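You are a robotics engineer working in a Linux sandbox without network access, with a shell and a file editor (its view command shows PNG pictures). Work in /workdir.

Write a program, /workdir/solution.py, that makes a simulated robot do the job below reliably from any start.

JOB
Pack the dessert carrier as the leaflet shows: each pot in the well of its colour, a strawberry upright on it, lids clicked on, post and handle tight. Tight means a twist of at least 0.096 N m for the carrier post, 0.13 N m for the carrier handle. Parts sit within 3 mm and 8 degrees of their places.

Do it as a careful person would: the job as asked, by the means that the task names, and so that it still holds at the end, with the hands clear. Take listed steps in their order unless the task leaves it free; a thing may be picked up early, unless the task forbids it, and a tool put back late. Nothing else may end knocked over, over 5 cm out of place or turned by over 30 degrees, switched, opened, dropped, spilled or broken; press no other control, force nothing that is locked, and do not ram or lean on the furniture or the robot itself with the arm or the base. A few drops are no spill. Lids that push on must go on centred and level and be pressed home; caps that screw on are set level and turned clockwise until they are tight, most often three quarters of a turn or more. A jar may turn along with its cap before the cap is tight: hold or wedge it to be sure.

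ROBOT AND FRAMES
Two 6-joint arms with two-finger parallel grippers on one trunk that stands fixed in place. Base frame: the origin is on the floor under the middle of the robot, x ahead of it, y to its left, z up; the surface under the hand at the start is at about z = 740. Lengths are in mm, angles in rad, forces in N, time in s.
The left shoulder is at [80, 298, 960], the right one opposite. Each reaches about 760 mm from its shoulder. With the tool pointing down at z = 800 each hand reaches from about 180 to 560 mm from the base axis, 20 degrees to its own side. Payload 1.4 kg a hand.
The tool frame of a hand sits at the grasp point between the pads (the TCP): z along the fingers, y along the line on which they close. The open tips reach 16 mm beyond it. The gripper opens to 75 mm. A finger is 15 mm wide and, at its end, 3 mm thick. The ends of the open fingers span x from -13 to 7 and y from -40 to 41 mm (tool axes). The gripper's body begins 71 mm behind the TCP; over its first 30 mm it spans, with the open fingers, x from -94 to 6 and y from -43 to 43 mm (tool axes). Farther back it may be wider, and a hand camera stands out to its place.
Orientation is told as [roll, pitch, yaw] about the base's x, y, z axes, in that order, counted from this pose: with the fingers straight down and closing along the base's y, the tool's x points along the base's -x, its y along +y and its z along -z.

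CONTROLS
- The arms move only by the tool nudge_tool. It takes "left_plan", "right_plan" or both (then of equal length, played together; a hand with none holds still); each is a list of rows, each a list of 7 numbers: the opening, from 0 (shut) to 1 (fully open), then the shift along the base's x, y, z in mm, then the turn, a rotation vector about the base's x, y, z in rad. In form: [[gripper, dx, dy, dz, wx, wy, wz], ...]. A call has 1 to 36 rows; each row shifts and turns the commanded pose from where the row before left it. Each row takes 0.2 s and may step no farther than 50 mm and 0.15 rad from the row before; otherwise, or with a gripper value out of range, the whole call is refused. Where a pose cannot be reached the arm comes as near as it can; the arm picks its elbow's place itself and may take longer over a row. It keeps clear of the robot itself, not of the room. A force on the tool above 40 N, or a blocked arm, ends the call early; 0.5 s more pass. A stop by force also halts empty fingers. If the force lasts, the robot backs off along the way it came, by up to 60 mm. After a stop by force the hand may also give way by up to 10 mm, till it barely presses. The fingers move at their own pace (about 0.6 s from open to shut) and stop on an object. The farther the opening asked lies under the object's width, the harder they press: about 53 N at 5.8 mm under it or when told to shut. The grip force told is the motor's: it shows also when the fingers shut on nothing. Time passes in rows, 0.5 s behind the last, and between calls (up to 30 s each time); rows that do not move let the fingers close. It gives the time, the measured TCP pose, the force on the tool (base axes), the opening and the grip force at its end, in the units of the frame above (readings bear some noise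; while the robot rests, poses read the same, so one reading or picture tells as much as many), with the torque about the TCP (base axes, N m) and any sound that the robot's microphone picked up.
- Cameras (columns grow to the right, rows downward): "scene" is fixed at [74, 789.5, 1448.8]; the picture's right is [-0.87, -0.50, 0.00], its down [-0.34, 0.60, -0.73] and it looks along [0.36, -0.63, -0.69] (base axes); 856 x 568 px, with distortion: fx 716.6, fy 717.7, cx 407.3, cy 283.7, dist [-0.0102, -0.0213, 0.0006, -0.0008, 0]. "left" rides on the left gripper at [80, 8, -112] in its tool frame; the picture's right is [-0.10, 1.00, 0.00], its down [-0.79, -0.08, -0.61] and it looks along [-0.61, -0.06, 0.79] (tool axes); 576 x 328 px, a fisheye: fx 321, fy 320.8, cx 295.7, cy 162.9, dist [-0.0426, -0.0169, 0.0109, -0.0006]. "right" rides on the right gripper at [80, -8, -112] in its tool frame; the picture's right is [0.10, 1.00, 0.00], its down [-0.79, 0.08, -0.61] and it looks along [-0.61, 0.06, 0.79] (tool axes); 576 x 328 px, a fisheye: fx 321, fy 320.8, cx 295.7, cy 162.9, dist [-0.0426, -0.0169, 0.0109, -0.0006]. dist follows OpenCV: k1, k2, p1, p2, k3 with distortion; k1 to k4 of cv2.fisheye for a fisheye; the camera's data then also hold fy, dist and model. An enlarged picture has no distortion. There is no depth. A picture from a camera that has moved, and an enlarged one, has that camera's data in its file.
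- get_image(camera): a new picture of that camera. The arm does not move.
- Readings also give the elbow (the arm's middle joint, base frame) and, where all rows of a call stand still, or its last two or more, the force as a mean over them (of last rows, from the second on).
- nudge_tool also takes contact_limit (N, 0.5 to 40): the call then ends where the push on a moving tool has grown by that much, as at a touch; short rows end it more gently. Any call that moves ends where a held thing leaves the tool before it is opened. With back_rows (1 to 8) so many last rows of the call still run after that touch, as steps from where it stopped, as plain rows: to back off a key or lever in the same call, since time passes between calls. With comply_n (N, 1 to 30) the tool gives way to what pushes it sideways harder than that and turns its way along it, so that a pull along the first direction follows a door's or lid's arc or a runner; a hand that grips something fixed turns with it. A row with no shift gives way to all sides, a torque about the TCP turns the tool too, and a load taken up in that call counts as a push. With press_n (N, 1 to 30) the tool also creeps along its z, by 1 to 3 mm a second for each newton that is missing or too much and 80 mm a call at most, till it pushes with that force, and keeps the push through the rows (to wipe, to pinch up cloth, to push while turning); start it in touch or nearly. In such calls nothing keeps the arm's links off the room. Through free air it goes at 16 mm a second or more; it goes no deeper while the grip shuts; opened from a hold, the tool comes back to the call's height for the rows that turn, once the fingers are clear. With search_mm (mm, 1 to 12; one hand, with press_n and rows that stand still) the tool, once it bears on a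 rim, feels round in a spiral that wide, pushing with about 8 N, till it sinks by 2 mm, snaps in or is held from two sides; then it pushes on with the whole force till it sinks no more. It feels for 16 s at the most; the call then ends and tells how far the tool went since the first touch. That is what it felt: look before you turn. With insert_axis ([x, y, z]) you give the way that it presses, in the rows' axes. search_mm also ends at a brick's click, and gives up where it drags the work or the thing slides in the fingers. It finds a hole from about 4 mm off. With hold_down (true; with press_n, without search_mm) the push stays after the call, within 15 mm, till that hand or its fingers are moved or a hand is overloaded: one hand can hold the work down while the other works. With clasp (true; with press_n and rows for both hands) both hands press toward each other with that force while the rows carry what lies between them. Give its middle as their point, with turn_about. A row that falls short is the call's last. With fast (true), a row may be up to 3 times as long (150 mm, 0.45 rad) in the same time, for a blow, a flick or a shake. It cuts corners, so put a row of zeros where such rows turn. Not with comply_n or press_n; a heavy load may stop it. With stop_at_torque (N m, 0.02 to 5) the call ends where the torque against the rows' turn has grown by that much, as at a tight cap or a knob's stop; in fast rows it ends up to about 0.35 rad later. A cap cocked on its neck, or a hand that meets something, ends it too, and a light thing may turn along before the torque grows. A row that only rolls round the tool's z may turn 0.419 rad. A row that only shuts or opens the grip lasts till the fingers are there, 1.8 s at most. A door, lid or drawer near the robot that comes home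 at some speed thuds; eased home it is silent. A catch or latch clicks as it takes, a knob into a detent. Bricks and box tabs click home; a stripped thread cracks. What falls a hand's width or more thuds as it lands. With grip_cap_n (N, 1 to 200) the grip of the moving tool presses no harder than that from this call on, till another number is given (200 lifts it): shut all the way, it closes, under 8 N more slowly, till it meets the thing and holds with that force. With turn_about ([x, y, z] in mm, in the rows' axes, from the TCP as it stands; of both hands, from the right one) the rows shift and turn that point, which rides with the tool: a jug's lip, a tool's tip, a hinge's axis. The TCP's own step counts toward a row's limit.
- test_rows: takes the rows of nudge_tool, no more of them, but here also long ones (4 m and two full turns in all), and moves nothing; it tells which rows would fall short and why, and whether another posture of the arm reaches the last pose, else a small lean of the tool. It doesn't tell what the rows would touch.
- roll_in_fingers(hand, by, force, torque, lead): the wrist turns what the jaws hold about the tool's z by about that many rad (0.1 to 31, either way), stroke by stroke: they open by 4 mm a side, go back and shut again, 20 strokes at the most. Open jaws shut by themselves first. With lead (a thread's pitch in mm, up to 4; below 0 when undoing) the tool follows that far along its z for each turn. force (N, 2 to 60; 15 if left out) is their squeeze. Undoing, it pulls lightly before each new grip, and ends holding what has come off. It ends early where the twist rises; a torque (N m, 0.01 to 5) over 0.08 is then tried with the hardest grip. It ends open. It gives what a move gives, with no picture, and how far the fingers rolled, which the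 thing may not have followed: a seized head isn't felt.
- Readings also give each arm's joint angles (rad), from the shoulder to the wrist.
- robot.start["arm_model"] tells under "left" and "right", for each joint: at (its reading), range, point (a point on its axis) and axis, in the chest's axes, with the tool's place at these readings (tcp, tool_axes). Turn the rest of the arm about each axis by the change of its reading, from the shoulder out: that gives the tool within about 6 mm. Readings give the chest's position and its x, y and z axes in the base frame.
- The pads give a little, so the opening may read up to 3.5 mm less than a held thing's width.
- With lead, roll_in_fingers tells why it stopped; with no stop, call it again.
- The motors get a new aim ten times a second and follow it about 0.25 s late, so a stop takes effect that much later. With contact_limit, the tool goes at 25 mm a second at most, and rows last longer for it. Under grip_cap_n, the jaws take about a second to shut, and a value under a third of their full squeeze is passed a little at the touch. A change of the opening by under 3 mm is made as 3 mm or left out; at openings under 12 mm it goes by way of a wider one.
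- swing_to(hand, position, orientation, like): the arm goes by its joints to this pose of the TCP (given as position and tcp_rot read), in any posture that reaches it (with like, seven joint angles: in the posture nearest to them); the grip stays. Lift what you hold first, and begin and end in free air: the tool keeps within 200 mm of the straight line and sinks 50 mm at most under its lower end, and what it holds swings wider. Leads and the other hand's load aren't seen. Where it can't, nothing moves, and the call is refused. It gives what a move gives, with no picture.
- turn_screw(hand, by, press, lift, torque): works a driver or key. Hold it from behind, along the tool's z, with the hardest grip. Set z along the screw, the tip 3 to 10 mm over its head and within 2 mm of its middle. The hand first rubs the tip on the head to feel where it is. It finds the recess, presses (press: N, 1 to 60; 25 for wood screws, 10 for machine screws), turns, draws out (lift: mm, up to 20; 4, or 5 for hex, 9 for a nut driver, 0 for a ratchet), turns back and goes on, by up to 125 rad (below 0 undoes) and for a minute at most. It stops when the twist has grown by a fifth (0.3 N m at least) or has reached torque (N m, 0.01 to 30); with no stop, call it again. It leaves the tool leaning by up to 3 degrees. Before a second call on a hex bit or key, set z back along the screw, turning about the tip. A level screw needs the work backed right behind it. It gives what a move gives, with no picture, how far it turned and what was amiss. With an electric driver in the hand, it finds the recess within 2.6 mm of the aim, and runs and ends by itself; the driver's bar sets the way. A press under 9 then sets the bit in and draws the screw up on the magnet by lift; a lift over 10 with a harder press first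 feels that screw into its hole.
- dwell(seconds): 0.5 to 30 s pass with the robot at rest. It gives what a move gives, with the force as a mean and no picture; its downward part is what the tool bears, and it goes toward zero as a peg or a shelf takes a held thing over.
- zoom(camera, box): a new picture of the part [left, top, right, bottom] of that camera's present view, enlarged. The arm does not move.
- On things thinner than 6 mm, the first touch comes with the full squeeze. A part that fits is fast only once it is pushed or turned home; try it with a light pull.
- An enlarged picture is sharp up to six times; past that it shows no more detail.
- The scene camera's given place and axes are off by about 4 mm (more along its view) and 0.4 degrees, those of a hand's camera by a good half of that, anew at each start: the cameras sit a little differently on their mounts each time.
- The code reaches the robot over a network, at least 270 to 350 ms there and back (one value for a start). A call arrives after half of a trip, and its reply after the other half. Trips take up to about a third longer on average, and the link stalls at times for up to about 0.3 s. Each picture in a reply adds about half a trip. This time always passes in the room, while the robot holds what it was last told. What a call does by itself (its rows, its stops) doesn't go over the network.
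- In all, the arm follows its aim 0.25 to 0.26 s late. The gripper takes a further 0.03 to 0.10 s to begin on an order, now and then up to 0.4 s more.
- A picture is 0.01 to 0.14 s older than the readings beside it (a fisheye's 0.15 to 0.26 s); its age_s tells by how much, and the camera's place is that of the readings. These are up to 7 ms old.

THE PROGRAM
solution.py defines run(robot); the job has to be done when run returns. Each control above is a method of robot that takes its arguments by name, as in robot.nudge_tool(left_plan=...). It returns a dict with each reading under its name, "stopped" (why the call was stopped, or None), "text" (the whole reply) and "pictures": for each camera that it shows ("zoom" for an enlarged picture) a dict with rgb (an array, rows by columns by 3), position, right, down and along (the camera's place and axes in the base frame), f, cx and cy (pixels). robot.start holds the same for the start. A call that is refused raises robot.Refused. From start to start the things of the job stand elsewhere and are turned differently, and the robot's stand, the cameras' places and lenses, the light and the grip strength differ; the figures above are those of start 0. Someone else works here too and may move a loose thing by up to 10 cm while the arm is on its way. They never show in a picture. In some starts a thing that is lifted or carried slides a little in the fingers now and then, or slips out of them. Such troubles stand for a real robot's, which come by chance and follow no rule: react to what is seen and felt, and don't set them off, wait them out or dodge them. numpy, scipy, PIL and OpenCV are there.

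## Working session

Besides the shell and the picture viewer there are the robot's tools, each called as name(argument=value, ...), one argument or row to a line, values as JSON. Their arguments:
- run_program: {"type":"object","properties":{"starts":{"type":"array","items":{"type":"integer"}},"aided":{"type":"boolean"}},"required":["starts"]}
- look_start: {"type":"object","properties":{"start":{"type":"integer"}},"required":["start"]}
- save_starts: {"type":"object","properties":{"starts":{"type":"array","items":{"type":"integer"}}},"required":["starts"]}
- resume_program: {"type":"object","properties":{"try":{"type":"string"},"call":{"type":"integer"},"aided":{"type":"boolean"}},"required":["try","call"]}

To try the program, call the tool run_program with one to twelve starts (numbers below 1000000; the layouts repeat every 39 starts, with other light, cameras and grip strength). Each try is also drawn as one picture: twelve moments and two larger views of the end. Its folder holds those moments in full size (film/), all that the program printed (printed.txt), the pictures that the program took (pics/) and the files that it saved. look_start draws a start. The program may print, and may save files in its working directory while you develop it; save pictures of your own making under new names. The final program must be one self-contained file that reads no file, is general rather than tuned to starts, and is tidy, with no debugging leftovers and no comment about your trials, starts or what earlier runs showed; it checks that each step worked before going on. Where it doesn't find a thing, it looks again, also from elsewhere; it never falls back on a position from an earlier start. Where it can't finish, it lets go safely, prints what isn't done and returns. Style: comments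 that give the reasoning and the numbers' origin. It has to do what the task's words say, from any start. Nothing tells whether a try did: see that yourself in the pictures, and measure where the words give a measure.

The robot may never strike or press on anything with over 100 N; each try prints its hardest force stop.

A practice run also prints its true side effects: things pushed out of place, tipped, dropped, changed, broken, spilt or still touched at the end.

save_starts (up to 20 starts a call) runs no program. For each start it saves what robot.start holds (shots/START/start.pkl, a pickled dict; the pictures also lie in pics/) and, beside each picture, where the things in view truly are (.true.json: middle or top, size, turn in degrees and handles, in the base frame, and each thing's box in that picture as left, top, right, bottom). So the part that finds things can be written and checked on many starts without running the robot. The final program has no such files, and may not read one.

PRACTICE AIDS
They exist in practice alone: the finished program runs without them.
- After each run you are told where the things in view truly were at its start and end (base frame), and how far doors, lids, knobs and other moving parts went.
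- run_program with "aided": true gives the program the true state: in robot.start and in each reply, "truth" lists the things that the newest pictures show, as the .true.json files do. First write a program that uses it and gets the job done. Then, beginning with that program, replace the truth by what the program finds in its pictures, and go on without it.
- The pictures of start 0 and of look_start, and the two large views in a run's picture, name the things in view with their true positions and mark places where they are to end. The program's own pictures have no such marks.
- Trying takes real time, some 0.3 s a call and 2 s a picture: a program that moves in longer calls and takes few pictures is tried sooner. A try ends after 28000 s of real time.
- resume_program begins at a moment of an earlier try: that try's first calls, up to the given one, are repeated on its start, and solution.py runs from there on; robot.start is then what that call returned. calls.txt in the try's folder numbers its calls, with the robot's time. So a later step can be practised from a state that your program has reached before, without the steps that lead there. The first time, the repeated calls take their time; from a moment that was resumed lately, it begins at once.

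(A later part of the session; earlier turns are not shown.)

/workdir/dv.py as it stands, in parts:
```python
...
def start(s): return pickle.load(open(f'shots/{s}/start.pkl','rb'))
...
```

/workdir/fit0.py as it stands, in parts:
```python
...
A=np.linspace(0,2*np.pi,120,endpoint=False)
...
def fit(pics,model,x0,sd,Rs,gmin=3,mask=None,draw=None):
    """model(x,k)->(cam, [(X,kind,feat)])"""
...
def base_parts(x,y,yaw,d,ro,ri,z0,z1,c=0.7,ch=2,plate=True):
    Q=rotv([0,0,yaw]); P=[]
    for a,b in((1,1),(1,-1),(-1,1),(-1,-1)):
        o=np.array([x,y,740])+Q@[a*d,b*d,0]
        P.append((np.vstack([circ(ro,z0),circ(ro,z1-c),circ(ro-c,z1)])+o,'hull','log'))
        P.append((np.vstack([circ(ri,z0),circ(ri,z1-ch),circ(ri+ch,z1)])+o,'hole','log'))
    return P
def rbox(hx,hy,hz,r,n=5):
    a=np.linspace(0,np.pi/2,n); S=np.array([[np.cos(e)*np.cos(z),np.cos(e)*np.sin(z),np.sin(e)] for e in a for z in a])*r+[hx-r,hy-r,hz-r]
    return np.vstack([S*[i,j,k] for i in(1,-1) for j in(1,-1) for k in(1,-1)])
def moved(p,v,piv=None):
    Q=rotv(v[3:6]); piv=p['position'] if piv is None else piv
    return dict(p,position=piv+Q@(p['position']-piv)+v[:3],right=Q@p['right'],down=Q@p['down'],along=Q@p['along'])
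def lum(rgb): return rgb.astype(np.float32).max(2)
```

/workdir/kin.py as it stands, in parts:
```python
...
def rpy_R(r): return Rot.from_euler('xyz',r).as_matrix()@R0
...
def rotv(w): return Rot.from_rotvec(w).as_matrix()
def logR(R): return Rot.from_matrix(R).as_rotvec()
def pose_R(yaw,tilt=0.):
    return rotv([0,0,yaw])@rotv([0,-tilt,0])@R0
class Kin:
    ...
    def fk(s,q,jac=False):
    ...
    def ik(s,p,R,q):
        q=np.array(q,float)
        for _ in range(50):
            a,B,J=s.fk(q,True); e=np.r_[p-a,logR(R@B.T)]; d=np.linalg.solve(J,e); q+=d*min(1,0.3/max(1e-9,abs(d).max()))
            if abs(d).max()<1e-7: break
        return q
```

View /workdir/v/a.png

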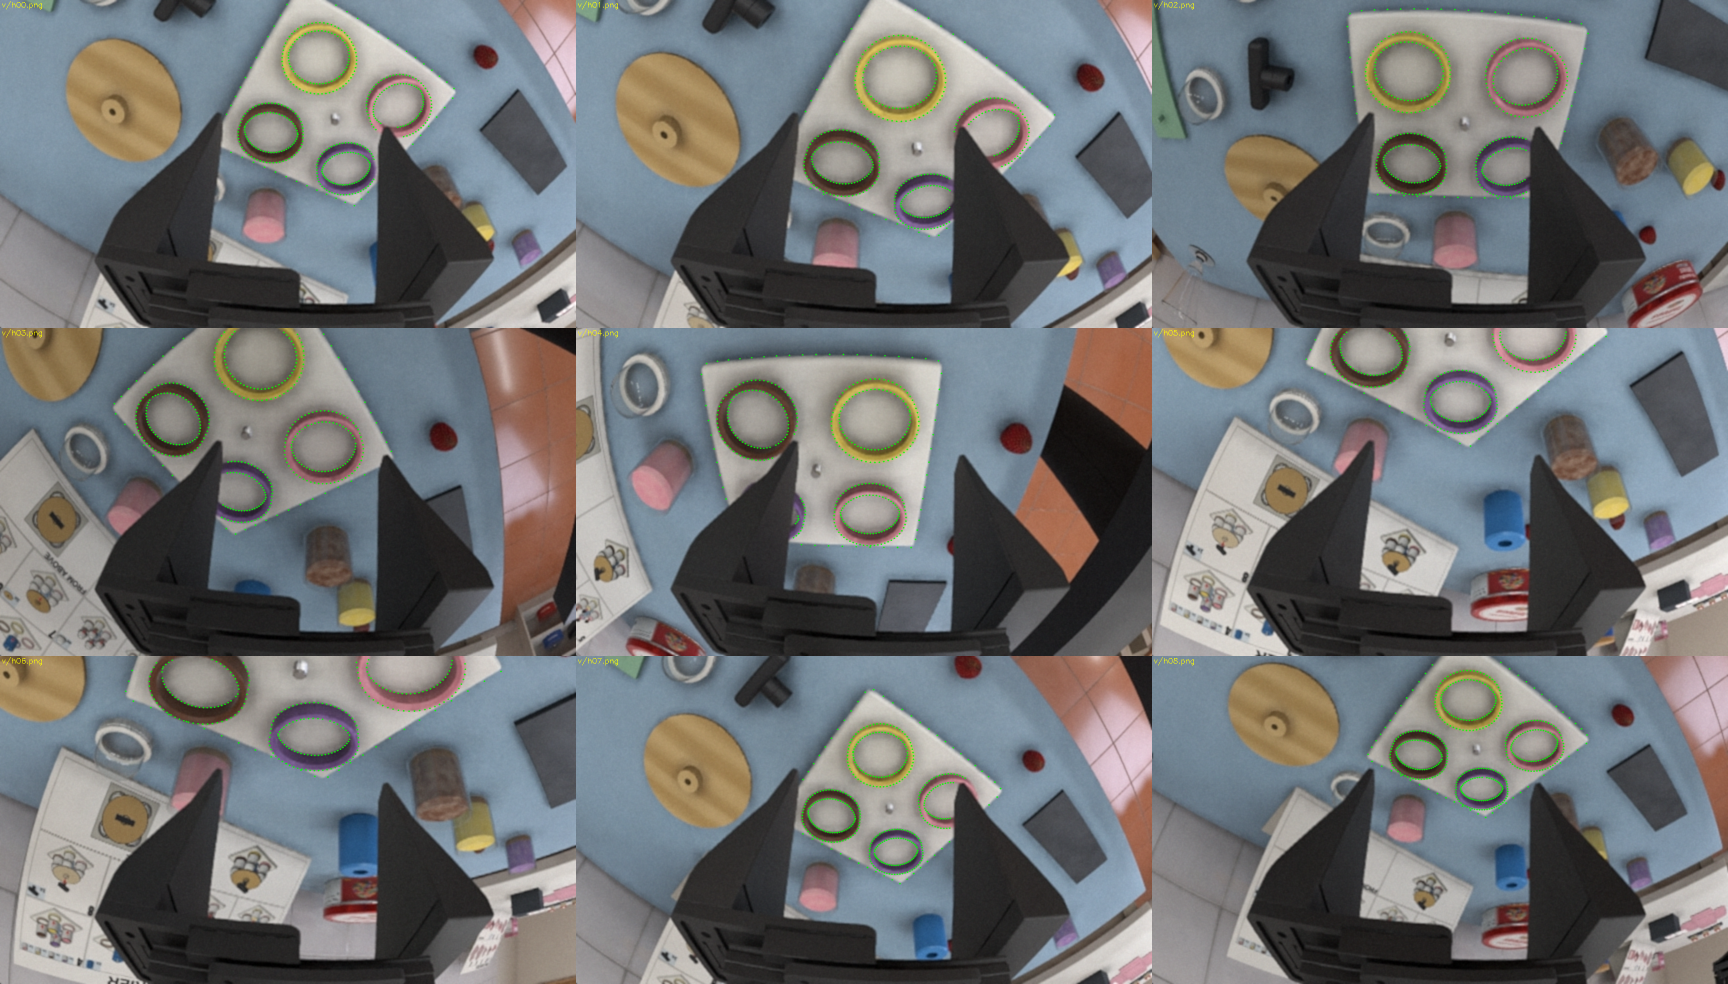

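```bash
cd /workdir; pip list 2>/dev/null | head -40 | tr -s ' ' | tr '\n' ';'; cat > ex3.py <<'E'
import pickle,time,os
np.set_printoptions(linewidth=200,suppress=True,precision=1)
class Log:
    def __init__(s,robot): s.r=robot; s.L=[('start',{},robot.start)]; s.last=dict(robot.start)
    def __call__(s,name,**k):
        r=getattr(s.r,name)(**k); s.L.append((name,k,r)); s.last.update(r); return r
    def save(s): pickle.dump(s.L,open('log.pkl','wb'))
class Arm:
    def __init__(s,c,h):
        s.c=c; s.h=h; s.K=Kin(c.last,h); s.q=s.K.at.copy(); s.read(); s.qc=s.q.copy(); s.g=1.
        s.d=np.array([6,20,20,14,8,6])*1e-3; s.s=np.zeros(6); s.o=np.array([60,300 if h=='left' else -300])
    def read(s):
        L=s.c.last; s.p=np.array(L[s.h+'_position']); s.R=rpy_R(L[s.h+'_tcp_rot']); s.q=s.K.ik(s.p,s.R,np.array(L[s.h+'_joint angles'])[s.K.J])
    def send(s,Q,still=1,**k):
        rows=[]; p,R=s.K.fk(s.qc)
        for q in Q:
            a,B=s.K.fk(q); d=a-p; w=logR(B@R.T); n=int(max(np.linalg.norm(d)/49,np.linalg.norm(w)/.148))+1
            rows+=[[s.g,*(d/n),*(w/n)]]*n; p,R=a,B
        rows+=[[s.g,0,0,0,0,0,0]]*still
        for i in range(0,len(rows),36): r=s.c('nudge_tool',**{s.h+'_plan':rows[i:i+36]},**k)
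        s.qc=Q[-1]; s.read(); return r
    def path(s,Qd,gain=1.,**k):
        q=s.q.copy(); qc=s.qc.copy(); sl=s.s.copy(); Q=[]; q0=s.q.copy(); ref=q.copy()
        for qd in Qd:
            dq=qd-ref; mv=abs(dq)>4e-4; new=np.where(mv,np.sign(dq)*s.d,sl)
            qc=qc+np.where(mv,dq,0)+gain*(new-sl); ref=np.where(mv,qd,ref); sl=sl+gain*(new-sl); Q.append(qc)
        r=s.send(Q,**k)
        s.s=np.where(abs(s.q-q0)>1.5e-3,np.sign(sl)*s.d,sl*0.9)
        return r
    def line(s,p,R,v=45,joint=False,**k):
        p=np.array(p,float); w=logR(R@s.R.T); n=int(max(np.linalg.norm(p-s.p)/v,np.linalg.norm(w)/.14)*1.2)+2
        t=np.arange(1,n+1)/n; t=t+0.12*np.sin(np.pi*t)*2*t; t=np.minimum(t,1); Q=[]; q=s.q
        for u in t: q=s.K.ik(s.p+(p-s.p)*u,rotv(w*u)@s.R,q); Q.append(q)
        r=s.path(Q,**k); s.rep('line',p,R,Q[-1],r); return r
    def fix(s,p,R,**k):
        q=s.K.ik(np.array(p,float),R,s.q); r=s.path([q],**k); s.rep(' fix',p,R,q,r); return r
    def rep(s,n,p,R,q,r): print(n,s.h[0],np.round(p),'err',s.p-p,'dq',(s.q-q)*1e3,'q-c',(s.q-s.qc)*1e3,'F',r[s.h+'_force'],r['stopped'] or '',r['t'])
    def ok(s,p,R):
        az=np.arctan2(*(p[:2]-s.o)[::-1])*(-1 if s.h=='left' else 1)
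        try: q=s.K.ik(p,R,s.q)
        except Exception: return False
        a,B=s.K.fk(q); return np.linalg.norm(a-p)<.1 and (q>s.K.lim[:,0]+.06).all() and (q<s.K.lim[:,1]-.06).all() and q[2]>.35
def run(robot):
    t0=time.time(); print('began',time.strftime('%X'))
    c=Log(robot); A={h:Arm(c,h) for h in('left','right')}
    B=np.array([t['centre'] for t in robot.start['truth'] if t['name']=='carrier base'][0]); rng=np.random.default_rng(int(B[0]))
    A['left'].line([200,560,980],pose_R(1.0))
    for h in('right','left'):
        a=A[h]; n=0
        while n<13:
            z=rng.uniform(890,1020); az=np.arctan2(*(B[:2]-a.o)[::-1]); yaw=az+rng.uniform(-1.8,1.8); tilt=rng.choice([0,0,rng.uniform(-.3,.6)])
            R=pose_R(yaw,tilt); lat=rng.uniform(-.6,.6)*(z-640)
            p=B+R@[0,lat,0]; ray=R@[-rng.uniform(.25,.6),0,1]; cam=p+ray*(z+112-750)/ray[2]; p=cam-R@[80,0,-112]
            if p[2]<885 or np.linalg.norm(p[:2]-a.o)<200 or not a.ok(p,R): continue
            w=logR(R@a.R.T)
            if np.linalg.norm(w)>2.2 or not all(a.ok(a.p+(p-a.p)*u,rotv(w*u)@a.R) for u in(.25,.5,.75)): continue
            a.line(p,R); 
            if n%2==0: a.fix(p,R,gain=.8); a.fix(p,R,gain=.8)
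            else: c('dwell',seconds=0.5); a.read()
            c('get_image',camera=h); n+=1
        if h=='right':
            a.line([300,-300,980],pose_R(0)); a.line([200,-560,980],pose_R(-1.0))
    A['left'].line([300,300,980],pose_R(0)); A['left'].line([200,560,980],pose_R(1.0))
    c.save(); print('took',time.time()-t0)
    a=A['right']; a.line([300,-300,980],pose_R(0)); az=np.arctan2(*(B[:2]-a.o)[::-1]); R=pose_R(az,0.2)
    a.g=.45; p=B+[0,0,70]; a.line(p,R); a.fix(p,R); c('get_image',camera='right')
    p=B+[0,0,22]; a.line(p,R,v=15); a.fix(p,R); c('get_image',camera='right')
    a.g=0; r=a.send([a.qc],still=3); print(r['right_width'],r['right_gripper_force'],c('dwell',seconds=1)['right_force'])
    p=p+[0,0,25]; a.line(p,R,v=8); a.fix(p,R); print(c('dwell',seconds=1)['right_force']); c('get_image',camera='right'); c('get_image',camera='scene')
    p=p+[0,-70,0]; R=rotv([0,0,-.6])@R; a.line(p,R,v=20); a.fix(p,R)
    p=p+[0,0,-27]; r=a.line(p,R,v=5); a.g=.4; a.send([a.qc],still=2); a.line(p+[0,0,100],R); c('get_image',camera='right')
    c.save(); print('ended',time.strftime('%X'))
E
cat kin.py ex3.py > solution.py
```

```text
(no output)
```

run_program(
  starts=[9,25],
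  aided=true,
)

```text
start 9: the program ran to its end; ended at 201 s after 117 calls; force stops 0; side effects: none; picture: runs/007_start9/film.png
truly, at the start (base frame, mm): carrier base middle [410.0, -34.0, 754.0], turned -93.0 degrees; strawberry fluff pot middle [559.0, 314.0, 770.0], turned -58.0 degrees; small strawberry middle [572.0, 199.0, 755.0], turned 103.0 degrees; lemon fluff pot middle [412.0, 286.0, 770.0], turned -98.0 degrees; small strawberry middle [267.0, 46.0, 755.0], turned 15.0 degrees; chocolate fluff pot middle [581.0, 18.0, 770.0], turned -57.0 degrees; small strawberry middle [517.0, 229.0, 755.0], turned -72.0 degrees; blueberry fluff pot middle [431.0, 171.0, 770.0], turned 113.0 degrees; small strawberry middle [230.0, 244.0, 755.0], turned -111.0 degrees; cool pack middle [418.0, 378.0, 774.0], turned -96.0 degrees; keeper disc middle [541.0, -260.0, 749.0], turned -89.0 degrees; dome lid middle [251.0, -215.0, 759.0], turned -32.0 degrees; dome lid middle [390.0, -264.0, 759.0], turned 125.0 degrees; dome lid middle [265.0, -333.0, 759.0], turned -31.0 degrees; dome lid middle [592.0, -95.0, 759.0], turned -9.0 degrees; carrier post middle [356.0, -434.0, 808.0], turned -104.0 degrees
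truly, at the end (base frame, mm): carrier base middle [409.0, -34.0, 754.0], turned -93.0 degrees; strawberry fluff pot middle [559.0, 314.0, 770.0], turned -58.0 degrees; small strawberry middle [572.0, 199.0, 755.0], turned 103.0 degrees; lemon fluff pot middle [412.0, 286.0, 770.0], turned -98.0 degrees; small strawberry middle [267.0, 46.0, 755.0], turned 15.0 degrees; chocolate fluff pot middle [581.0, 18.0, 770.0], turned -57.0 degrees; small strawberry middle [517.0, 229.0, 755.0], turned -72.0 degrees; blueberry fluff pot middle [431.0, 171.0, 770.0], turned 113.0 degrees; small strawberry middle [230.0, 244.0, 755.0], turned -111.0 degrees; cool pack middle [418.0, 378.0, 774.0], turned -96.0 degrees; keeper disc middle [541.0, -260.0, 749.0], turned -89.0 degrees; dome lid middle [251.0, -215.0, 759.0], turned -32.0 degrees; dome lid middle [390.0, -264.0, 759.0], turned 125.0 degrees; dome lid middle [265.0, -333.0, 759.0], turned -31.0 degrees; dome lid middle [592.0, -95.0, 759.0], turned -9.0 degrees; carrier post middle [356.0, -434.0, 808.0], turned -104.0 degrees
, -1.1]  155.8
line l [347. -11. 906.] err [-0.3 -0.6 -0.4] dq [-1.2 -1.6  5.5 -3.8 -7.  13.5] q-c [  6.8 -22.6  21.6 -14.7  -9.1  18.7] F [-2.5, 1.3, 0.1]  159.3
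 fix l [347. -11. 906.] err [-1.5 -0.8  1. ] dq [ 3.1 -0.8 -2.3  4.1 -2.  -3.2] q-c [  0.3 -23.4  19.4 -10.6 -11.   15.5] F [-2.3, 1.0, -0.3]  160.6
 fix l [347. -11. 906.] err [-0.4  1.4 -2.7] dq [-1.   1.2  8.7 -4.9  2.2 -1.2] q-c [  8.9 -23.8  -3.9   6.9  -8.9   4.7] F [0.1, -0.3, 1.3]  161.8
line l [300. 300. 980.] err [1.7 3.4 4.6] dq [ -9.8  -1.8 -17.9  10.7   5.   -4.8] q-c [ -0.9  14.5  18.2 -10.5  11.9  11.9] F [0.4, -0.1, -1.4]  165.4
line l [200. 560. 980.] err [ 1.6  0.3 -3. ] dq [ 5.2  5.7  5.  -8.6 -0.8 -9.8] q-c [  4.3 -19.9  23.2 -19.1  11.1  -9.9] F [-0.6, -1.4, -1.0]  168.4
took 186.88983607292175
line r [ 300. -300.  980.] err [ 0.5 -1.6 -0.9] dq [-3.8  3.8 -0.  -1.8  2.  -7.8] q-c [ -6.8  -5.    8.1  -6.1  -6.4 -16.1] F [-1.3, 0.1, -0.2]  171.5
line r [410. -34. 824.] err [0.6 2.  4.8] dq [  0.6 -14.2   5.   -5.8  -1.1  18. ] q-c [ -6.2 -19.1  13.   16.1  -7.2  14. ] F [-1.3, -1.2, 0.0]  174.6
 fix r [410. -34. 824.] err [ 1.2 -1.7  0.9] dq [-4.6 -2.5  0.5  0.9 -1.1 -5.6] q-c [  1.2 -21.6  13.6 -11.   -8.3   8.4] F [-2.0, -1.7, 0.3]  175.9
line r [410. -34. 776.] err [-5.  -2.7 -2.9] dq [ 2.1 -3.9 20.2 -4.3 -0.4 -2. ] q-c [ -8.7 -25.5  -6.3  12.7  -9.4  -5.7] F [-0.4, 0.6, 1.3]  178.4
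 fix r [410. -34. 776.] err [4.8 2.1 3.5] dq [ -2.   -1.3 -12.8  -0.9   1.8  -1.1] q-c [  1.3 -26.8  20.9 -16.2  -7.3  -6.8] F [-1.5, -1.9, 0.7]  179.6
0.0 40.6 [-1.5, -0.7, 1.1]
line r [410. -34. 801.] err [-1.6  0.6 -4.6] dq [ 3.4 13.3 -4.1  0.9 -0.5 -2.7] q-c [ -7.9  28.5   7.  -10.5   8.8 -10.8] F [1.2, 1.3, 0.1]  185.8
 fix r [410. -34. 801.] err [-4.9 -5.3 -4.2] dq [-2.1 -3.8 25.  -4.2  1.8 -1.2] q-c [  2.1  24.7  -8.   13.3  -5.4 -12.6] F [1.9, 0.8, -0.4]  187.0
[1.7, 1.6, -0.2]
line r [ 410. -104.  801.] err [-0.8  1.7  0.9] dq [ 3.4 -5.1  4.9 -4.8 -3.7 -3.1] q-c [  5.5  19.6  -3.2   8.5  -9.2 -15.7] F [0.9, 0.6, -0.7]  192.3
 fix r [ 410. -104.  801.] err [4.4 1.2 3.9] dq [ -2.5  -2.3 -13.6   4.    0.8   2.3] q-c [  3.  -22.7  23.2 -15.5  -8.3 -13.5] F [-2.6, -0.3, -0.6]  193.5
line r [ 410. -104.  774.] err [-3.5  0.8 -0.8] dq [ 5.2 -0.4  4.6  4.1 -1.4  1.7] q-c [ -3.8 -23.1 -12.2  16.6   5.9   0.3] F [-0.1, 0.8, 0.9]  196.3
line r [ 410. -104.  874.] err [5.  0.4 3.1] dq [ -3.8   6.2 -22.3   7.6   3.1   0.3] q-c [ 3.6 25.5  4.1 -3.1 -7.7  0.6] F [0.7, -0.7, -0.9]  200.0
ended 18:14:01

start 25: the program ran to its end; ended at 197 s after 117 calls; force stops 0; side effects: none; picture: runs/007_start25/film.png
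truly, at the start (base frame, mm): carrier base middle [513.0, -26.0, 754.0], turned -98.0 degrees; strawberry fluff pot middle [670.0, 125.0, 770.0], turned -171.0 degrees; small strawberry middle [344.0, -26.0, 755.0], turned -88.0 degrees; lemon fluff pot middle [662.0, 421.0, 770.0], turned 62.0 degrees; small strawberry middle [485.0, 124.0, 755.0], turned -28.0 degrees; chocolate fluff pot middle [584.0, 155.0, 770.0], turned -72.0 degrees; small strawberry middle [402.0, 421.0, 755.0], turned 156.0 degrees; blueberry fluff pot middle [660.0, 265.0, 770.0], turned 2.0 degrees; small strawberry middle [510.0, 352.0, 755.0], turned 45.0 degrees; cool pack middle [502.0, 269.0, 774.0], turned -91.0 degrees; keeper disc middle [634.0, -275.0, 749.0], turned -90.0 degrees; dome lid middle [355.0, -118.0, 759.0], turned -175.0 degrees; dome lid middle [371.0, -270.0, 759.0], turned 7.0 degrees; dome lid middle [550.0, -542.0, 759.0], turned 144.0 degrees; dome lid middle [463.0, -252.0, 759.0], turned -91.0 degrees; carrier post middle [394.0, -420.0, 808.0], turned -90.0 degrees
truly, at the end (base frame, mm): carrier base middle [509.0, -93.0, 754.0], turned -132.0 degrees; strawberry fluff pot middle [670.0, 125.0, 770.0], turned -171.0 degrees; small strawberry middle [344.0, -26.0, 755.0], turned -88.0 degrees; lemon fluff pot middle [662.0, 421.0, 770.0], turned 62.0 degrees; small strawberry middle [485.0, 124.0, 755.0], turned -28.0 degrees; chocolate fluff pot middle [584.0, 155.0, 770.0], turned -72.0 degrees; small strawberry middle [402.0, 421.0, 755.0], turned 156.0 degrees; blueberry fluff pot middle [660.0, 265.0, 770.0], turned 2.0 degrees; small strawberry middle [510.0, 352.0, 755.0], turned 45.0 degrees; cool pack middle [502.0, 269.0, 774.0], turned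 -91.0 degrees; keeper disc middle [634.0, -275.0, 749.0], turned -90.0 degrees; dome lid middle [320.0, -124.0, 759.0], turned -173.0 degrees; dome lid middle [371.0, -270.0, 759.0], turned 7.0 degrees; dome lid middle [550.0, -542.0, 759.0], turned 144.0 degrees; dome lid middle [461.0, -260.0, 759.0], turned -88.0 degrees; carrier post middle [394.0, -420.0, 808.0], turned -90.0 degrees
-12. ] q-c [ -5.2 -15.8  17.6  -8.6 -11.2 -11.8] F [-1.0, 1.9, -0.2]  154.8
 fix l [249.  -3. 988.] err [ 0.5  1.  -2.6] dq [-2.3 -1.1 11.4 -8.8  0.5 -1. ] q-c [  2.2  15.1  -3.1   5.  -10.7 -12.8] F [0.1, -1.7, 0.5]  156.0
 fix l [249.  -3. 988.] err [-0.1 -1.1  0.1] dq [ 0.2  1.3 -1.9 -1.8 -3.4 -0.7] q-c [ -7.2 -15.6  27.  -19.2  -1.3 -13.6] F [-0.3, 1.0, -1.7]  157.2
line l [300. 300. 980.] err [-0.5  2.6  2.9] dq [ -2.    1.8 -12.6  15.   16.   12. ] q-c [  2.8 -13.7  14.4  -4.2  -1.3   9.8] F [-1.8, 0.3, -0.6]  160.7
line l [200. 560. 980.] err [1.8 0.2 0.1] dq [  1.4   1.8  -3.2  -0.9  -9.2 -10.6] q-c [  4.2 -11.9  11.2  -5.1   5.4 -12.8] F [-0.5, -1.1, -1.0]  163.8
took 180.48651123046875
line r [ 300. -300.  980.] err [-1.2  3.5  0. ] dq [  3.4   3.7  -2.2   7.5 -16.    0.4] q-c [ -3.  -13.7  17.4  -4.9  -0.6  -9.4] F [-1.4, -1.0, -1.4]  166.8
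line r [513. -26. 824.] err [ 0.6 -1.5 -3. ] dq [ -1.  -43.5 100.6 -56.1   8.8   8.8] q-c [ -4.  -57.2 118.  -61.   -7.8  11.5] F [-0.5, -0.1, -0.4]  170.3
 fix r [513. -26. 824.] err [-0.2 -0.8  4.5] dq [   0.1 -220.9  430.3 -230.4    4.2    1.1] q-c [  -3.9 -278.1  548.3 -291.4   12.4   12.6] F [0.8, -0.4, 0.3]  171.5
line r [513. -26. 776.] err [-1.8  0.8 -4.7] dq [  1.   56.9 -96.   61.1  -7.9  -5. ] q-c [  -3.  -221.2  412.3 -202.3    4.2    7.4] F [-1.9, -2.8, 0.7]  174.2
 fix r [513. -26. 776.] err [  0.2  -3.1 -12.6] dq [  -3.6  140.8 -234.5  133.7    4.6   -2.5] q-c [  4.3 -40.4 177.8 -68.6  -7.2  -7.2] F [-0.1, -0.7, -0.8]  175.4
6.8 53.1 [1.4, -0.1, 0.0]
line r [513. -26. 801.] err [ -3.1  -0.5 -24.1] dq [   0.9  102.4 -110.8   46.4   -3.7    1.9] q-c [-10.3  45.5  52.6 -63.3  16.1  -4.7] F [1.4, -0.4, -3.9]  182.0
 fix r [513. -26. 801.] err [-0.5 -0.8 -1.3] dq [ -2.1  16.7 -28.5  19.7  -3.8   0.9] q-c [ -0.4  62.2  24.1 -15.6  -3.7   8.2] F [1.2, 0.0, -7.1]  183.2
[-0.6, -0.7, -7.7]
line r [513. -96. 801.] err [-7.2  4.6 -0.3] dq [ 12.1  -7.5  15.7   3.7  -9.9 -12.7] q-c [ 11.7  54.6  39.9 -11.8 -14.4 -15.8] F [-2.5, -0.9, -7.3]  188.3
 fix r [513. -96. 801.] err [ 8.7 -1.9 11. ] dq [ -8.6  -0.8 -42.3  22.    7.2   7.2] q-c [ 3.1 13.8 37.5 10.2 -7.2 -8.7] F [-3.3, -1.3, -6.6]  189.6
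line r [513. -96. 774.] err [-5.6 -0.9  1.5] dq [  3.  -11.8  16.6   9.8   0.1  -0.7] q-c [-5.6  2.  14.2 20.   8.9  2.6] F [0.2, -0.6, -5.5]  192.8
line r [513. -96. 874.] err [ 7.7  1.2 11.4] dq [ -3.  -15.6 -14.6 -12.1   3.   -0.3] q-c [  3.9 -12.6  37.9 -26.   -6.1  -9.4] F [-2.8, -1.4, 0.2]  196.4
ended 18:14:09
```

```bash
cd /workdir; grep -h -E "began|took|ended" runs/007*/printed.txt; cut -c1-170 runs/007_start9/printed.txt | sed -e 's/  */ /g' | awk 'NR<22 || NR>58'
```

```text
began 18:10:17
took 180.48651123046875
ended 18:14:09
began 18:10:14
took 186.88983607292175
ended 18:14:01
began 18:10:14
line l [200. 560. 980.] err [-2. 1.7 0.1] dq [-0.7 3.1 -3.9 1.8 14.1 -0.7] q-c [ 5.3 -16.9 16.1 -12.2 6.3 5.3] F [-0.2, -2.6, -0.7] 3.8
line r [ 384. -144. 932.] err [-1.4 -0.7 -4.5] dq [-1.1 6.4 9. -5.6 -3.1 4. ] q-c [ 4.9 -13.4 -11. 8.4 -11.1 10. ] F [0.5, -0.3, 1.3] 8.7
 fix r [ 384. -144. 932.] err [0.5 1.5 0.4] dq [ 3.6 5.4 -8.7 4.5 1.9 1.7] q-c [-1.1 24.1 12.3 -9.6 -9.2 11.7] F [0.4, 0.0, -1.2] 9.9
 fix r [ 384. -144. 932.] err [-0.8 -1.7 3.1] dq [ -2.5 -14.1 6.8 0.3 0.7 -2.4] q-c [ 6. 17.3 -12.9 13.2 4.3 9.3] F [1.5, 0.8, -0.2] 11.2
line r [333. 13. 933.] err [0.8 0.4 2.2] dq [ -0.8 -3. -4.4 -0.4 -3.7 -14.6] q-c [ -6.8 -25.6 22.6 -15.2 4.3 -17.2] F [-2.6, -2.7, -0.4] 16.1
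line r [359. -39. 902.] err [-0.4 0.2 -3. ] dq [ 2.4 8. -0.3 -0.3 8.8 21.2] q-c [ 8.2 -17.4 -18. 12.7 -2.9 18.6] F [0.1, 0.0, 0.4] 19.8
 fix r [359. -39. 902.] err [-0.7 -0.9 -4.7] dq [ 0.9 6.4 9.9 -7.2 1.5 -8.2] q-c [ 9.1 21. -7.8 5.7 11.4 10.4] F [1.6, 1.7, -0.3] 21.1
 fix r [359. -39. 902.] err [ 1.3 -0.2 0.9] dq [ -2.1 5.4 -12.7 7.9 -1.2 -9. ] q-c [ 7.5 26.4 11.6 -8.8 10.2 -8.2] F [-1.4, 0.2, -0.7] 22.3
line r [285. -30. 963.] err [-2.4 -3.5 -0.8] dq [-3.8 -9.5 13.7 1.6 -7.6 -7.3] q-c [ -8.4 18.9 -14.7 -7.2 -13.3 -18.3] F [1.1, 1.6, 0.4] 25.7
line r [317. -26. 914.] err [2.8 2.7 1.9] dq [ -0. 1.1 -10.8 -5. 4.9 10.4] q-c [ -8.4 -20.1 14.4 -10.5 8.4 9.4] F [-1.4, -1.4, -1.4] 32.0
 fix r [317. -26. 914.] err [-3.2 -2.4 -2. ] dq [ 1.9 -1.3 12.1 3.4 -1.6 -1.6] q-c [-6.4 10.6 -5.5 -7.1 6.7 7.8] F [1.1, 0.5, -1.0] 33.3
 fix r [317. -26. 914.] err [2.6 2.6 0.9] dq [-1. 1.5 -7.8 -6.7 -0. 0.5] q-c [ 2.2 -19.9 18.6 8.5 -6.1 -1.2] F [-1.5, -1.9, 0.6] 34.6
line r [366. -59. 938.] err [-2.6 -1. -1. ] dq [ 2.9 4.7 -1.3 10.5 -0.5 -13.5] q-c [ 5.1 24.8 17.2 -9. 9.4 -14.7] F [-0.5, 0.2, -0.2] 38.9
line r [401. -93. 895.] err [-2.1 -2. -4.1] dq [ -4.6 -3.2 21.3 -14.3 -6.2 13.3] q-c [ 0.3 22.1 -3.1 5.7 3.9 12.5] F [1.6, 2.2, 0.0] 44.6
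 fix r [401. -93. 895.] err [0.6 1.5 1.3] dq [ 1.8 -1.8 -3.3 -0.5 -1.7 -5.2] q-c [ -7.4 -11.7 25.7 -17.2 -10.6 7.3] F [-1.0, -1.8, -0.6] 45.8
 fix r [401. -93. 895.] err [-0.8 -0.8 1. ] dq [ 0.2 -0.6 -2.3 7.9 1. -2.9] q-c [ 2.3 -19.7 -8.7 -9.4 -9.6 -5.2] F [-0.2, 0.2, 0.8] 47.1
line r [ 345. -245. 956.] err [-1.1 0.5 0.5] dq [ 6.1 -3. 0.6 2.3 7.2 6.6] q-c [ 8.5 13.7 -17.3 -7.1 13.6 13.4] F [1.6, 0.1, 0.9] 49.8
line r [ 448. -137. 894.] err [ 3. 2. -1.1] dq [ -0.1 14.5 -22. 5.3 -6. -11.4] q-c [ -3.9 -11.6 1. -1.5 -11. -12.3] F [-3.0, -1.1, -0.8] 53.9
 fix r [ 448. -137. 894.] err [-2.8 -1.3 -6.8] dq [-0.2 7. 17.2 -7.6 -0.6 1.6] q-c [ -4. 27.4 -13.8 13.3 -11.6 -10.7] F [3.0, 1.4, 0.6] 55.2
 fix r [ 448. -137. 894.] err [ 0.1 -0.2 2.4] dq [-0.3 -3.8 -3.4 4.5 0.7 1.5] q-c [ -4.1 23.6 14.8 -4.7 -10.9 0.4] F [-0.4, 0.2, -1.0] 56.6
line l [300. 300. 980.] err [1.7 3.4 4.6] dq [ -9.8 -1.8 -17.9 10.7 5. -4.8] q-c [ -0.9 14.5 18.2 -10.5 11.9 11.9] F [0.4, -0.1, -1.4] 165.4
line l [200. 560. 980.] err [ 1.6 0.3 -3. ] dq [ 5.2 5.7 5. -8.6 -0.8 -9.8] q-c [ 4.3 -19.9 23.2 -19.1 11.1 -9.9] F [-0.6, -1.4, -1.0] 168.4
took 186.88983607292175
line r [ 300. -300. 980.] err [ 0.5 -1.6 -0.9] dq [-3.8 3.8 -0. -1.8 2. -7.8] q-c [ -6.8 -5. 8.1 -6.1 -6.4 -16.1] F [-1.3, 0.1, -0.2] 171.5
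line r [410. -34. 824.] err [0.6 2. 4.8] dq [ 0.6 -14.2 5. -5.8 -1.1 18. ] q-c [ -6.2 -19.1 13. 16.1 -7.2 14. ] F [-1.3, -1.2, 0.0] 174.6
 fix r [410. -34. 824.] err [ 1.2 -1.7 0.9] dq [-4.6 -2.5 0.5 0.9 -1.1 -5.6] q-c [ 1.2 -21.6 13.6 -11. -8.3 8.4] F [-2.0, -1.7, 0.3] 175.9
line r [410. -34. 776.] err [-5. -2.7 -2.9] dq [ 2.1 -3.9 20.2 -4.3 -0.4 -2. ] q-c [ -8.7 -25.5 -6.3 12.7 -9.4 -5.7] F [-0.4, 0.6, 1.3] 178.4
 fix r [410. -34. 776.] err [4.8 2.1 3.5] dq [ -2. -1.3 -12.8 -0.9 1.8 -1.1] q-c [ 1.3 -26.8 20.9 -16.2 -7.3 -6.8] F [-1.5, -1.9, 0.7] 179.6
0.0 40.6 [-1.5, -0.7, 1.1]
line r [410. -34. 801.] err [-1.6 0.6 -4.6] dq [ 3.4 13.3 -4.1 0.9 -0.5 -2.7] q-c [ -7.9 28.5 7. -10.5 8.8 -10.8] F [1.2, 1.3, 0.1] 185.8
 fix r [410. -34. 801.] err [-4.9 -5.3 -4.2] dq [-2.1 -3.8 25. -4.2 1.8 -1.2] q-c [ 2.1 24.7 -8. 13.3 -5.4 -12.6] F [1.9, 0.8, -0.4] 187.0
[1.7, 1.6, -0.2]
line r [ 410. -104. 801.] err [-0.8 1.7 0.9] dq [ 3.4 -5.1 4.9 -4.8 -3.7 -3.1] q-c [ 5.5 19.6 -3.2 8.5 -9.2 -15.7] F [0.9, 0.6, -0.7] 192.3
 fix r [ 410. -104. 801.] err [4.4 1.2 3.9] dq [ -2.5 -2.3 -13.6 4. 0.8 2.3] q-c [ 3. -22.7 23.2 -15.5 -8.3 -13.5] F [-2.6, -0.3, -0.6] 193.5
line r [ 410. -104. 774.] err [-3.5 0.8 -0.8] dq [ 5.2 -0.4 4.6 4.1 -1.4 1.7] q-c [ -3.8 -23.1 -12.2 16.6 5.9 0.3] F [-0.1, 0.8, 0.9] 196.3
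line r [ 410. -104. 874.] err [5. 0.4 3.1] dq [ -3.8 6.2 -22.3 7.6 3.1 0.3] q-c [ 3.6 25.5 4.1 -3.1 -7.7 0.6] F [0.7, -0.7, -0.9] 200.0
ended 18:14:01
```

```bash
cd /workdir; which gcc cc g++ clang; python3 - <<'E'
import importlib
for m in('numba','mujoco','torch','sklearn','matplotlib','skimage'):
    try: importlib.import_module(m); print(m,'yes')
    except Exception: print(m,'no')
E
sed -n '1,/^def run/p' ex3.py | head -n -1 > ex4.py; cat >> ex4.py <<'E'
def run(robot):
    c=Log(robot); A={h:Arm(c,h) for h in('left','right')}; Arm.rep=lambda *a:None
    rng=np.random.default_rng(int(A['left'].p[0]*10)); D=[]
    for h,p,yaw,tilt in(('right',[380,-60,900],0.6,0),('left',[560,200,900],-.2,.5)):
        a=A[h]; a.line(p,pose_R(yaw,tilt)); q0=a.qc.copy()
        amp=np.array([18,45,45,36,24,24])*1e-3; per=rng.permutation([24,28,32,36,40,44]); ph=rng.uniform(0,1,6)*0
        for k in range(64):
            x=(k/per+ph)%1; tri=np.where(x<.25,4*x,np.where(x<.75,2-4*x,4*x-4))
            r=a.send([q0+amp*tri],still=0); D.append((h,0,a.qc.copy(),a.q.copy(),r[h+'_force'],r[h+'_torque']))
        for k in range(20):
            n=[1,3,6][k%3]; q1=a.qc.copy(); q2=q0+amp*1.3*rng.uniform(-1,1,6)
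            r=a.send([q1+(q2-q1)*(i+1)/n for i in range(n)],still=0); D.append((h,n,a.qc.copy(),a.q.copy(),r[h+'_force'],r[h+'_torque']))
            r=c('dwell',seconds=.5); a.read(); D.append((h,-1,a.qc.copy(),a.q.copy(),r[h+'_force'],r[h+'_torque']))
        if h=='right': a.line([300,-300,980],pose_R(0))
    c.save(); pickle.dump(D,open('D.pkl','wb'))
E
cat kin.py ex4.py > solution.py
cat > m3.py <<'E'
from fit0 import *
import sys
for s,B,yw in((9,(410,-34),-93),(25,(513,-26),-98)):
    L=pickle.load(open(f'runs/007_start{s}/log.pkl','rb')); out=[]
    for h in('right','left'):
        ims=[(i,r['pictures'][h]) for i,(n,k,r) in enumerate(L) if n=='get_image' and h in r['pictures']][:13]
        mask=cv2.dilate((np.median([lum(p['rgb']) for i,p in ims],0)<85).astype(np.uint8),np.ones((9,9)))
        M=lambda k,uv: mask[np.clip(uv[:,1],0,327).astype(int),np.clip(uv[:,0],0,575).astype(int)]==0
        P=base_parts(*B,np.radians(yw),47.4,33,27.9,16,28.5,.6,2.6)+[(rbox(95,95,8,2.4)@rotv([0,0,np.radians(yw)]).T+[*B,748],'hull','log')]
        for i,p in ims:
            last=L[i-1][2]; tcp=np.array(last[h+'_position']); Rt=rpy_R(last[h+'_tcp_rot'])
            best=[fit([p],lambda v,k:(moved(p,v,tcp),P),np.r_[0,0,0,w],[10]*3+[.1]*3,[16,8,4,2],gmin=2,mask=M) for w in([0,0,0],)]
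            if best[0][1]>.6: best+=[fit([p],lambda v,k:(moved(p,v,tcp),P),np.r_[0,0,0,w],[10]*3+[.1]*3,[16,8,4,2],gmin=2,mask=M) for w in([.06,0,0],[-.06,0,0],[0,.06,0],[0,-.06,0])]
            v,e,m=min(best,key=lambda b:b[1]/b[2])
            print(s,h,'tcp',v[:3],'rot',np.degrees(v[3:]),round(e,2),m,last[h+'_joint angles'])
            out.append((h,p,v,last,e))
    pickle.dump((L[0][2],out),open(f'v/ex3fit{s}.pkl','wb'))
E
python3 m3.py
```

```text
numba no
mujoco yes
torch no
sklearn no
matplotlib no
skimage no
9 right tcp [-2.38  2.26  4.12] rot [-0.99 -1.85 -0.78] 0.55 477 [0.569, 0.342, 0.0, 1.6, 1.19, 1.571, -1.464]
9 right tcp [ 0.18  3.86 -2.04] rot [ 0.25 -1.61 -1.13] 0.46 487 [0.801, 0.759, 0.0, 0.956, 1.419, 1.567, 0.508]
9 right tcp [-1.29  4.37 -4.04] rot [ 0.18 -2.06 -0.75] 0.43 468 [0.695, 0.813, 0.0, 1.014, 1.41, 1.555, 0.14]
9 right tcp [-1.97  6.36  0.02] rot [ 0.53 -1.62 -1.23] 0.46 475 [0.927, 0.213, 0.0, 1.646, 1.121, 1.906, 1.096]
9 right tcp [-2.48  3.08  0.01] rot [-0.24 -1.21 -0.81] 0.39 350 [0.88, 0.565, 0.0, 1.354, 1.21, 1.571, -0.567]
9 right tcp [-1.66  4.72 -2.42] rot [-0.05 -1.98 -0.8 ] 0.47 477 [0.609, 0.623, 0.0, 1.176, 1.356, 1.571, 0.567]
9 right tcp [-1.83  1.   -0.77] rot [ 0.19 -1.78 -1.07] 0.47 471 [0.627, 0.641, 0.0, 1.312, 1.194, 1.571, -0.838]
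9 right tcp [-1.79 -3.31  5.22] rot [-0.8  -0.82 -0.92] 0.59 497 [0.155, 0.007, 0.0, 1.894, 1.094, 1.272, -1.107]
9 right tcp [-0.99 -0.48 -1.9 ] rot [-0.07 -1.5  -1.25] 0.46 466 [0.452, 0.782, 0.0, 1.068, 1.288, 1.571, -0.534]
9 right tcp [-0.64  2.89 -0.36] rot [ 0.74 -1.71 -0.98] 0.46 371 [0.759, 0.597, 0.0, 1.206, 1.215, 1.768, 1.031]
9 right tcp [-0.31  3.18 -0.98] rot [-0.02 -2.04 -0.9 ] 0.41 396 [0.456, 0.248, 0.0, 1.778, 1.119, 1.569, 1.236]
9 right tcp [ 0.    1.96 -1.83] rot [ 0.29 -1.85 -1.27] 0.43 376 [0.604, 0.813, 0.0, 0.99, 1.323, 1.569, 0.55]
9 right tcp [-2.09  1.08  1.58] rot [-0.11 -1.37 -1.2 ] 0.49 450 [0.724, 0.267, 0.0, 1.693, 1.182, 1.574, -0.749]
9 left tcp [ 3.79 13.33  0.42] rot [0.09 3.01 6.51] 0.27 464 [0.696, 0.693, 0.0, 1.007, 1.452, 1.58, 0.78]
9 left tcp [ 5.39 13.92  0.19] rot [1.05 2.98 6.86] 0.42 449 [0.785, 0.36, 0.0, 1.574, 1.204, 1.567, 1.705]
9 left tcp [-3.76  7.72  2.42] rot [-1.55  4.44  5.62] 0.41 445 [0.365, 0.218, 0.0, 1.667, 0.96, 1.452, -0.379]
9 left tcp [ 3.97 20.31 -7.46] rot [-2.58  1.36  5.27] 0.36 316 [0.74, 0.539, 0.0, 1.429, 1.166, 1.573, 1.105]
9 left tcp [ 5.33 34.9  -6.65] rot [-3.92  2.04  1.53] 0.5 248 [0.812, 0.618, 0.0, 1.141, 1.37, 1.447, 1.827]
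9 left tcp [0.8  5.37 5.66] rot [-0.07  3.1   6.73] 0.41 511 [0.449, 0.175, 0.0, 1.609, 1.34, 1.566, 0.635]
9 left tcp [ -8.24 -78.38 -63.39] rot [  7.78 -14.97  13.03] 0.61 148 [1.342, 0.578, 0.0, 1.054, 1.347, 1.991, 1.194]
9 left tcp [17.74  5.76 22.37] rot [3.94 7.82 4.82] 0.66 234 [1.021, 0.747, 0.0, 0.911, 1.478, 1.571, -0.213]
9 left tcp [-5.63 12.63 -0.99] rot [-0.85  4.48  5.83] 0.49 485 [0.604, 0.204, 0.0, 1.669, 0.901, 1.461, -0.267]
9 left tcp [-20.12  17.92   5.52] rot [ 1.55 -5.27  6.04] 0.75 321 [0.836, 0.717, 0.0, 1.121, 1.292, 1.564, -1.59]
9 left tcp [ 15.74   8.69 -38.52] rot [ 4.41 -2.72 -3.28] 0.86 176 [1.136, 0.145, 0.0, 1.73, 0.977, 1.766, 0.578]
9 left tcp [ 4.77 13.12 -1.45] rot [1.31 2.89 6.66] 0.58 427 [0.827, 0.541, 0.0, 1.393, 1.18, 1.517, 1.791]
9 left tcp [ 4.5  11.23  1.11] rot [0.66 3.06 6.71] 0.47 415 [0.719, 0.614, 0.0, 1.323, 1.208, 1.573, 1.534]
25 right tcp [-1.93  6.29  7.37] rot [ 0.62 -4.33  0.35] 0.56 479 [0.396, 0.623, 0.0, 1.15, 1.365, 1.574, 0.696]
25 right tcp [-7.44 11.5   9.96] rot [ 0.99 -3.77  0.62] 0.58 461 [0.646, 0.302, 0.0, 1.511, 1.342, 1.569, -1.175]
25 right tcp [46.53 48.58 59.91] rot [-12.55  11.54   5.32] 0.59 233 [0.686, 0.574, 0.0, 1.312, 1.258, 1.573, -1.274]
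25 right tcp [-3.39  7.99  7.89] rot [ 1.41 -4.23  1.05] 0.49 427 [0.422, 0.648, 0.0, 1.182, 1.136, 1.649, 0.4]
25 right tcp [-0.34  6.64  4.74] rot [ 2.44 -2.6   0.42] 0.57 420 [0.592, 0.742, 0.0, 1.023, 1.358, 1.559, -0.525]
25 right tcp [-5.98  7.45 14.09] rot [-0.22 -5.11  1.02] 0.68 415 [0.335, 0.527, 0.0, 1.295, 1.335, 1.569, -1.983]
25 right tcp [ 43.52 147.66  48.15] rot [-30.89   9.14   1.5 ] 0.52 269 [0.702, 0.55, 0.0, 1.159, 1.422, 1.569, -1.19]
25 right tcp [-4.96  2.87 11.65] rot [-0.1  -5.28  1.  ] 0.79 428 [0.274, 0.515, 0.0, 1.264, 1.417, 1.447, -1.888]
25 right tcp [-20.3   15.48  14.09] rot [ 3.95 -1.49  0.45] 0.63 499 [1.286, 0.164, 0.0, 1.328, 1.342, 1.826, 0.71]
25 right tcp [-20.08  16.92  17.27] rot [ 3.55 -1.73  0.36] 0.56 495 [1.147, -0.038, 0.0, 1.621, 1.269, 1.721, 0.431]
25 right tcp [-5.39 32.34  6.27] rot [-1.72 -3.31 -2.  ] 0.54 355 [0.771, 0.363, 0.0, 1.466, 1.082, 1.857, 0.892]
25 right tcp [-3.06  6.79  5.91] rot [ 0.9  -4.45  0.44] 0.59 463 [0.405, 0.744, 0.0, 1.08, 1.316, 1.567, 0.688]
25 right tcp [-4.53  9.45  7.55] rot [ 1.42 -3.12  0.89] 0.5 446 [0.546, 0.848, 0.0, 0.756, 1.468, 1.515, -0.623]
25 left tcp [2.07 8.54 2.14] rot [2.29 2.86 0.54] 0.47 405 [0.503, 0.679, 0.0, 1.169, 1.276, 1.595, 0.649]
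25 left tcp [ 3.32 10.16  0.07] rot [2.01 1.19 0.5 ] 0.53 420 [0.78, 0.869, 0.0, 0.833, 1.431, 1.571, -0.595]
25 left tcp [-3.05  7.78  2.52] rot [2.4  2.3  0.51] 0.6 493 [0.475, 0.04, 0.0, 1.862, 0.796, 1.515, -0.108]
25 left tcp [ 1.79 10.22  0.96] rot [1.39 2.43 0.06] 0.52 431 [0.518, 0.728, 0.0, 0.967, 1.435, 1.574, 1.354]
25 left tcp [ 1.03 10.87  0.06] rot [1.89 2.16 0.85] 0.63 504 [0.56, 0.785, 0.0, 0.85, 1.319, 1.468, -0.494]
25 left tcp [4.03 7.42 1.46] rot [2.76 2.29 0.56] 0.45 430 [0.595, 0.632, 0.0, 1.063, 1.452, 1.571, 0.927]
25 left tcp [ 1.21  8.06 -0.18] rot [2.51 2.25 0.6 ] 0.53 431 [0.639, 0.684, 0.0, 0.979, 1.297, 1.796, 0.89]
25 left tcp [ 2.39  9.14 -0.02] rot [1.96 1.46 0.58] 0.52 385 [0.7, 0.726, 0.0, 1.127, 1.323, 1.569, -0.949]
25 left tcp [ 0.72  9.12 -1.46] rot [2.3 2.3 0.2] 0.52 457 [0.663, 0.553, 0.0, 1.232, 0.993, 1.679, 0.274]
25 left tcp [ 3.39 10.04  3.67] rot [3.41 1.92 0.43] 0.55 493 [1.009, 0.225, 0.0, 1.452, 1.335, 1.929, 1.243]
25 left tcp [0.45 4.46 3.73] rot [2.92 2.7  0.6 ] 0.51 464 [0.511, 0.452, 0.0, 1.307, 1.375, 1.571, 1.03]
25 left tcp [ 0.67 -0.26 23.32] rot [4.44 5.01 1.7 ] 0.51 325 [0.553, 0.323, 0.0, 1.517, 1.133, 1.658, 0.469]
25 left tcp [ 2.89 10.83  2.81] rot [3.47 1.46 0.38] 0.55 482 [1.059, 0.19, 0.0, 1.581, 1.093, 1.843, 0.764]which: no gcc in (/usr/local/sbin:/usr/local/bin:/usr/sbin:/usr/bin:/sbin:/bin)
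which: no cc in (/usr/local/sbin:/usr/local/bin:/usr/sbin:/usr/bin:/sbin:/bin)
which: no g++ in (/usr/local/sbin:/usr/local/bin:/usr/sbin:/usr/bin:/sbin:/bin)
which: no clang in (/usr/local/sbin:/usr/local/bin:/usr/sbin:/usr/bin:/sbin:/bin)
```

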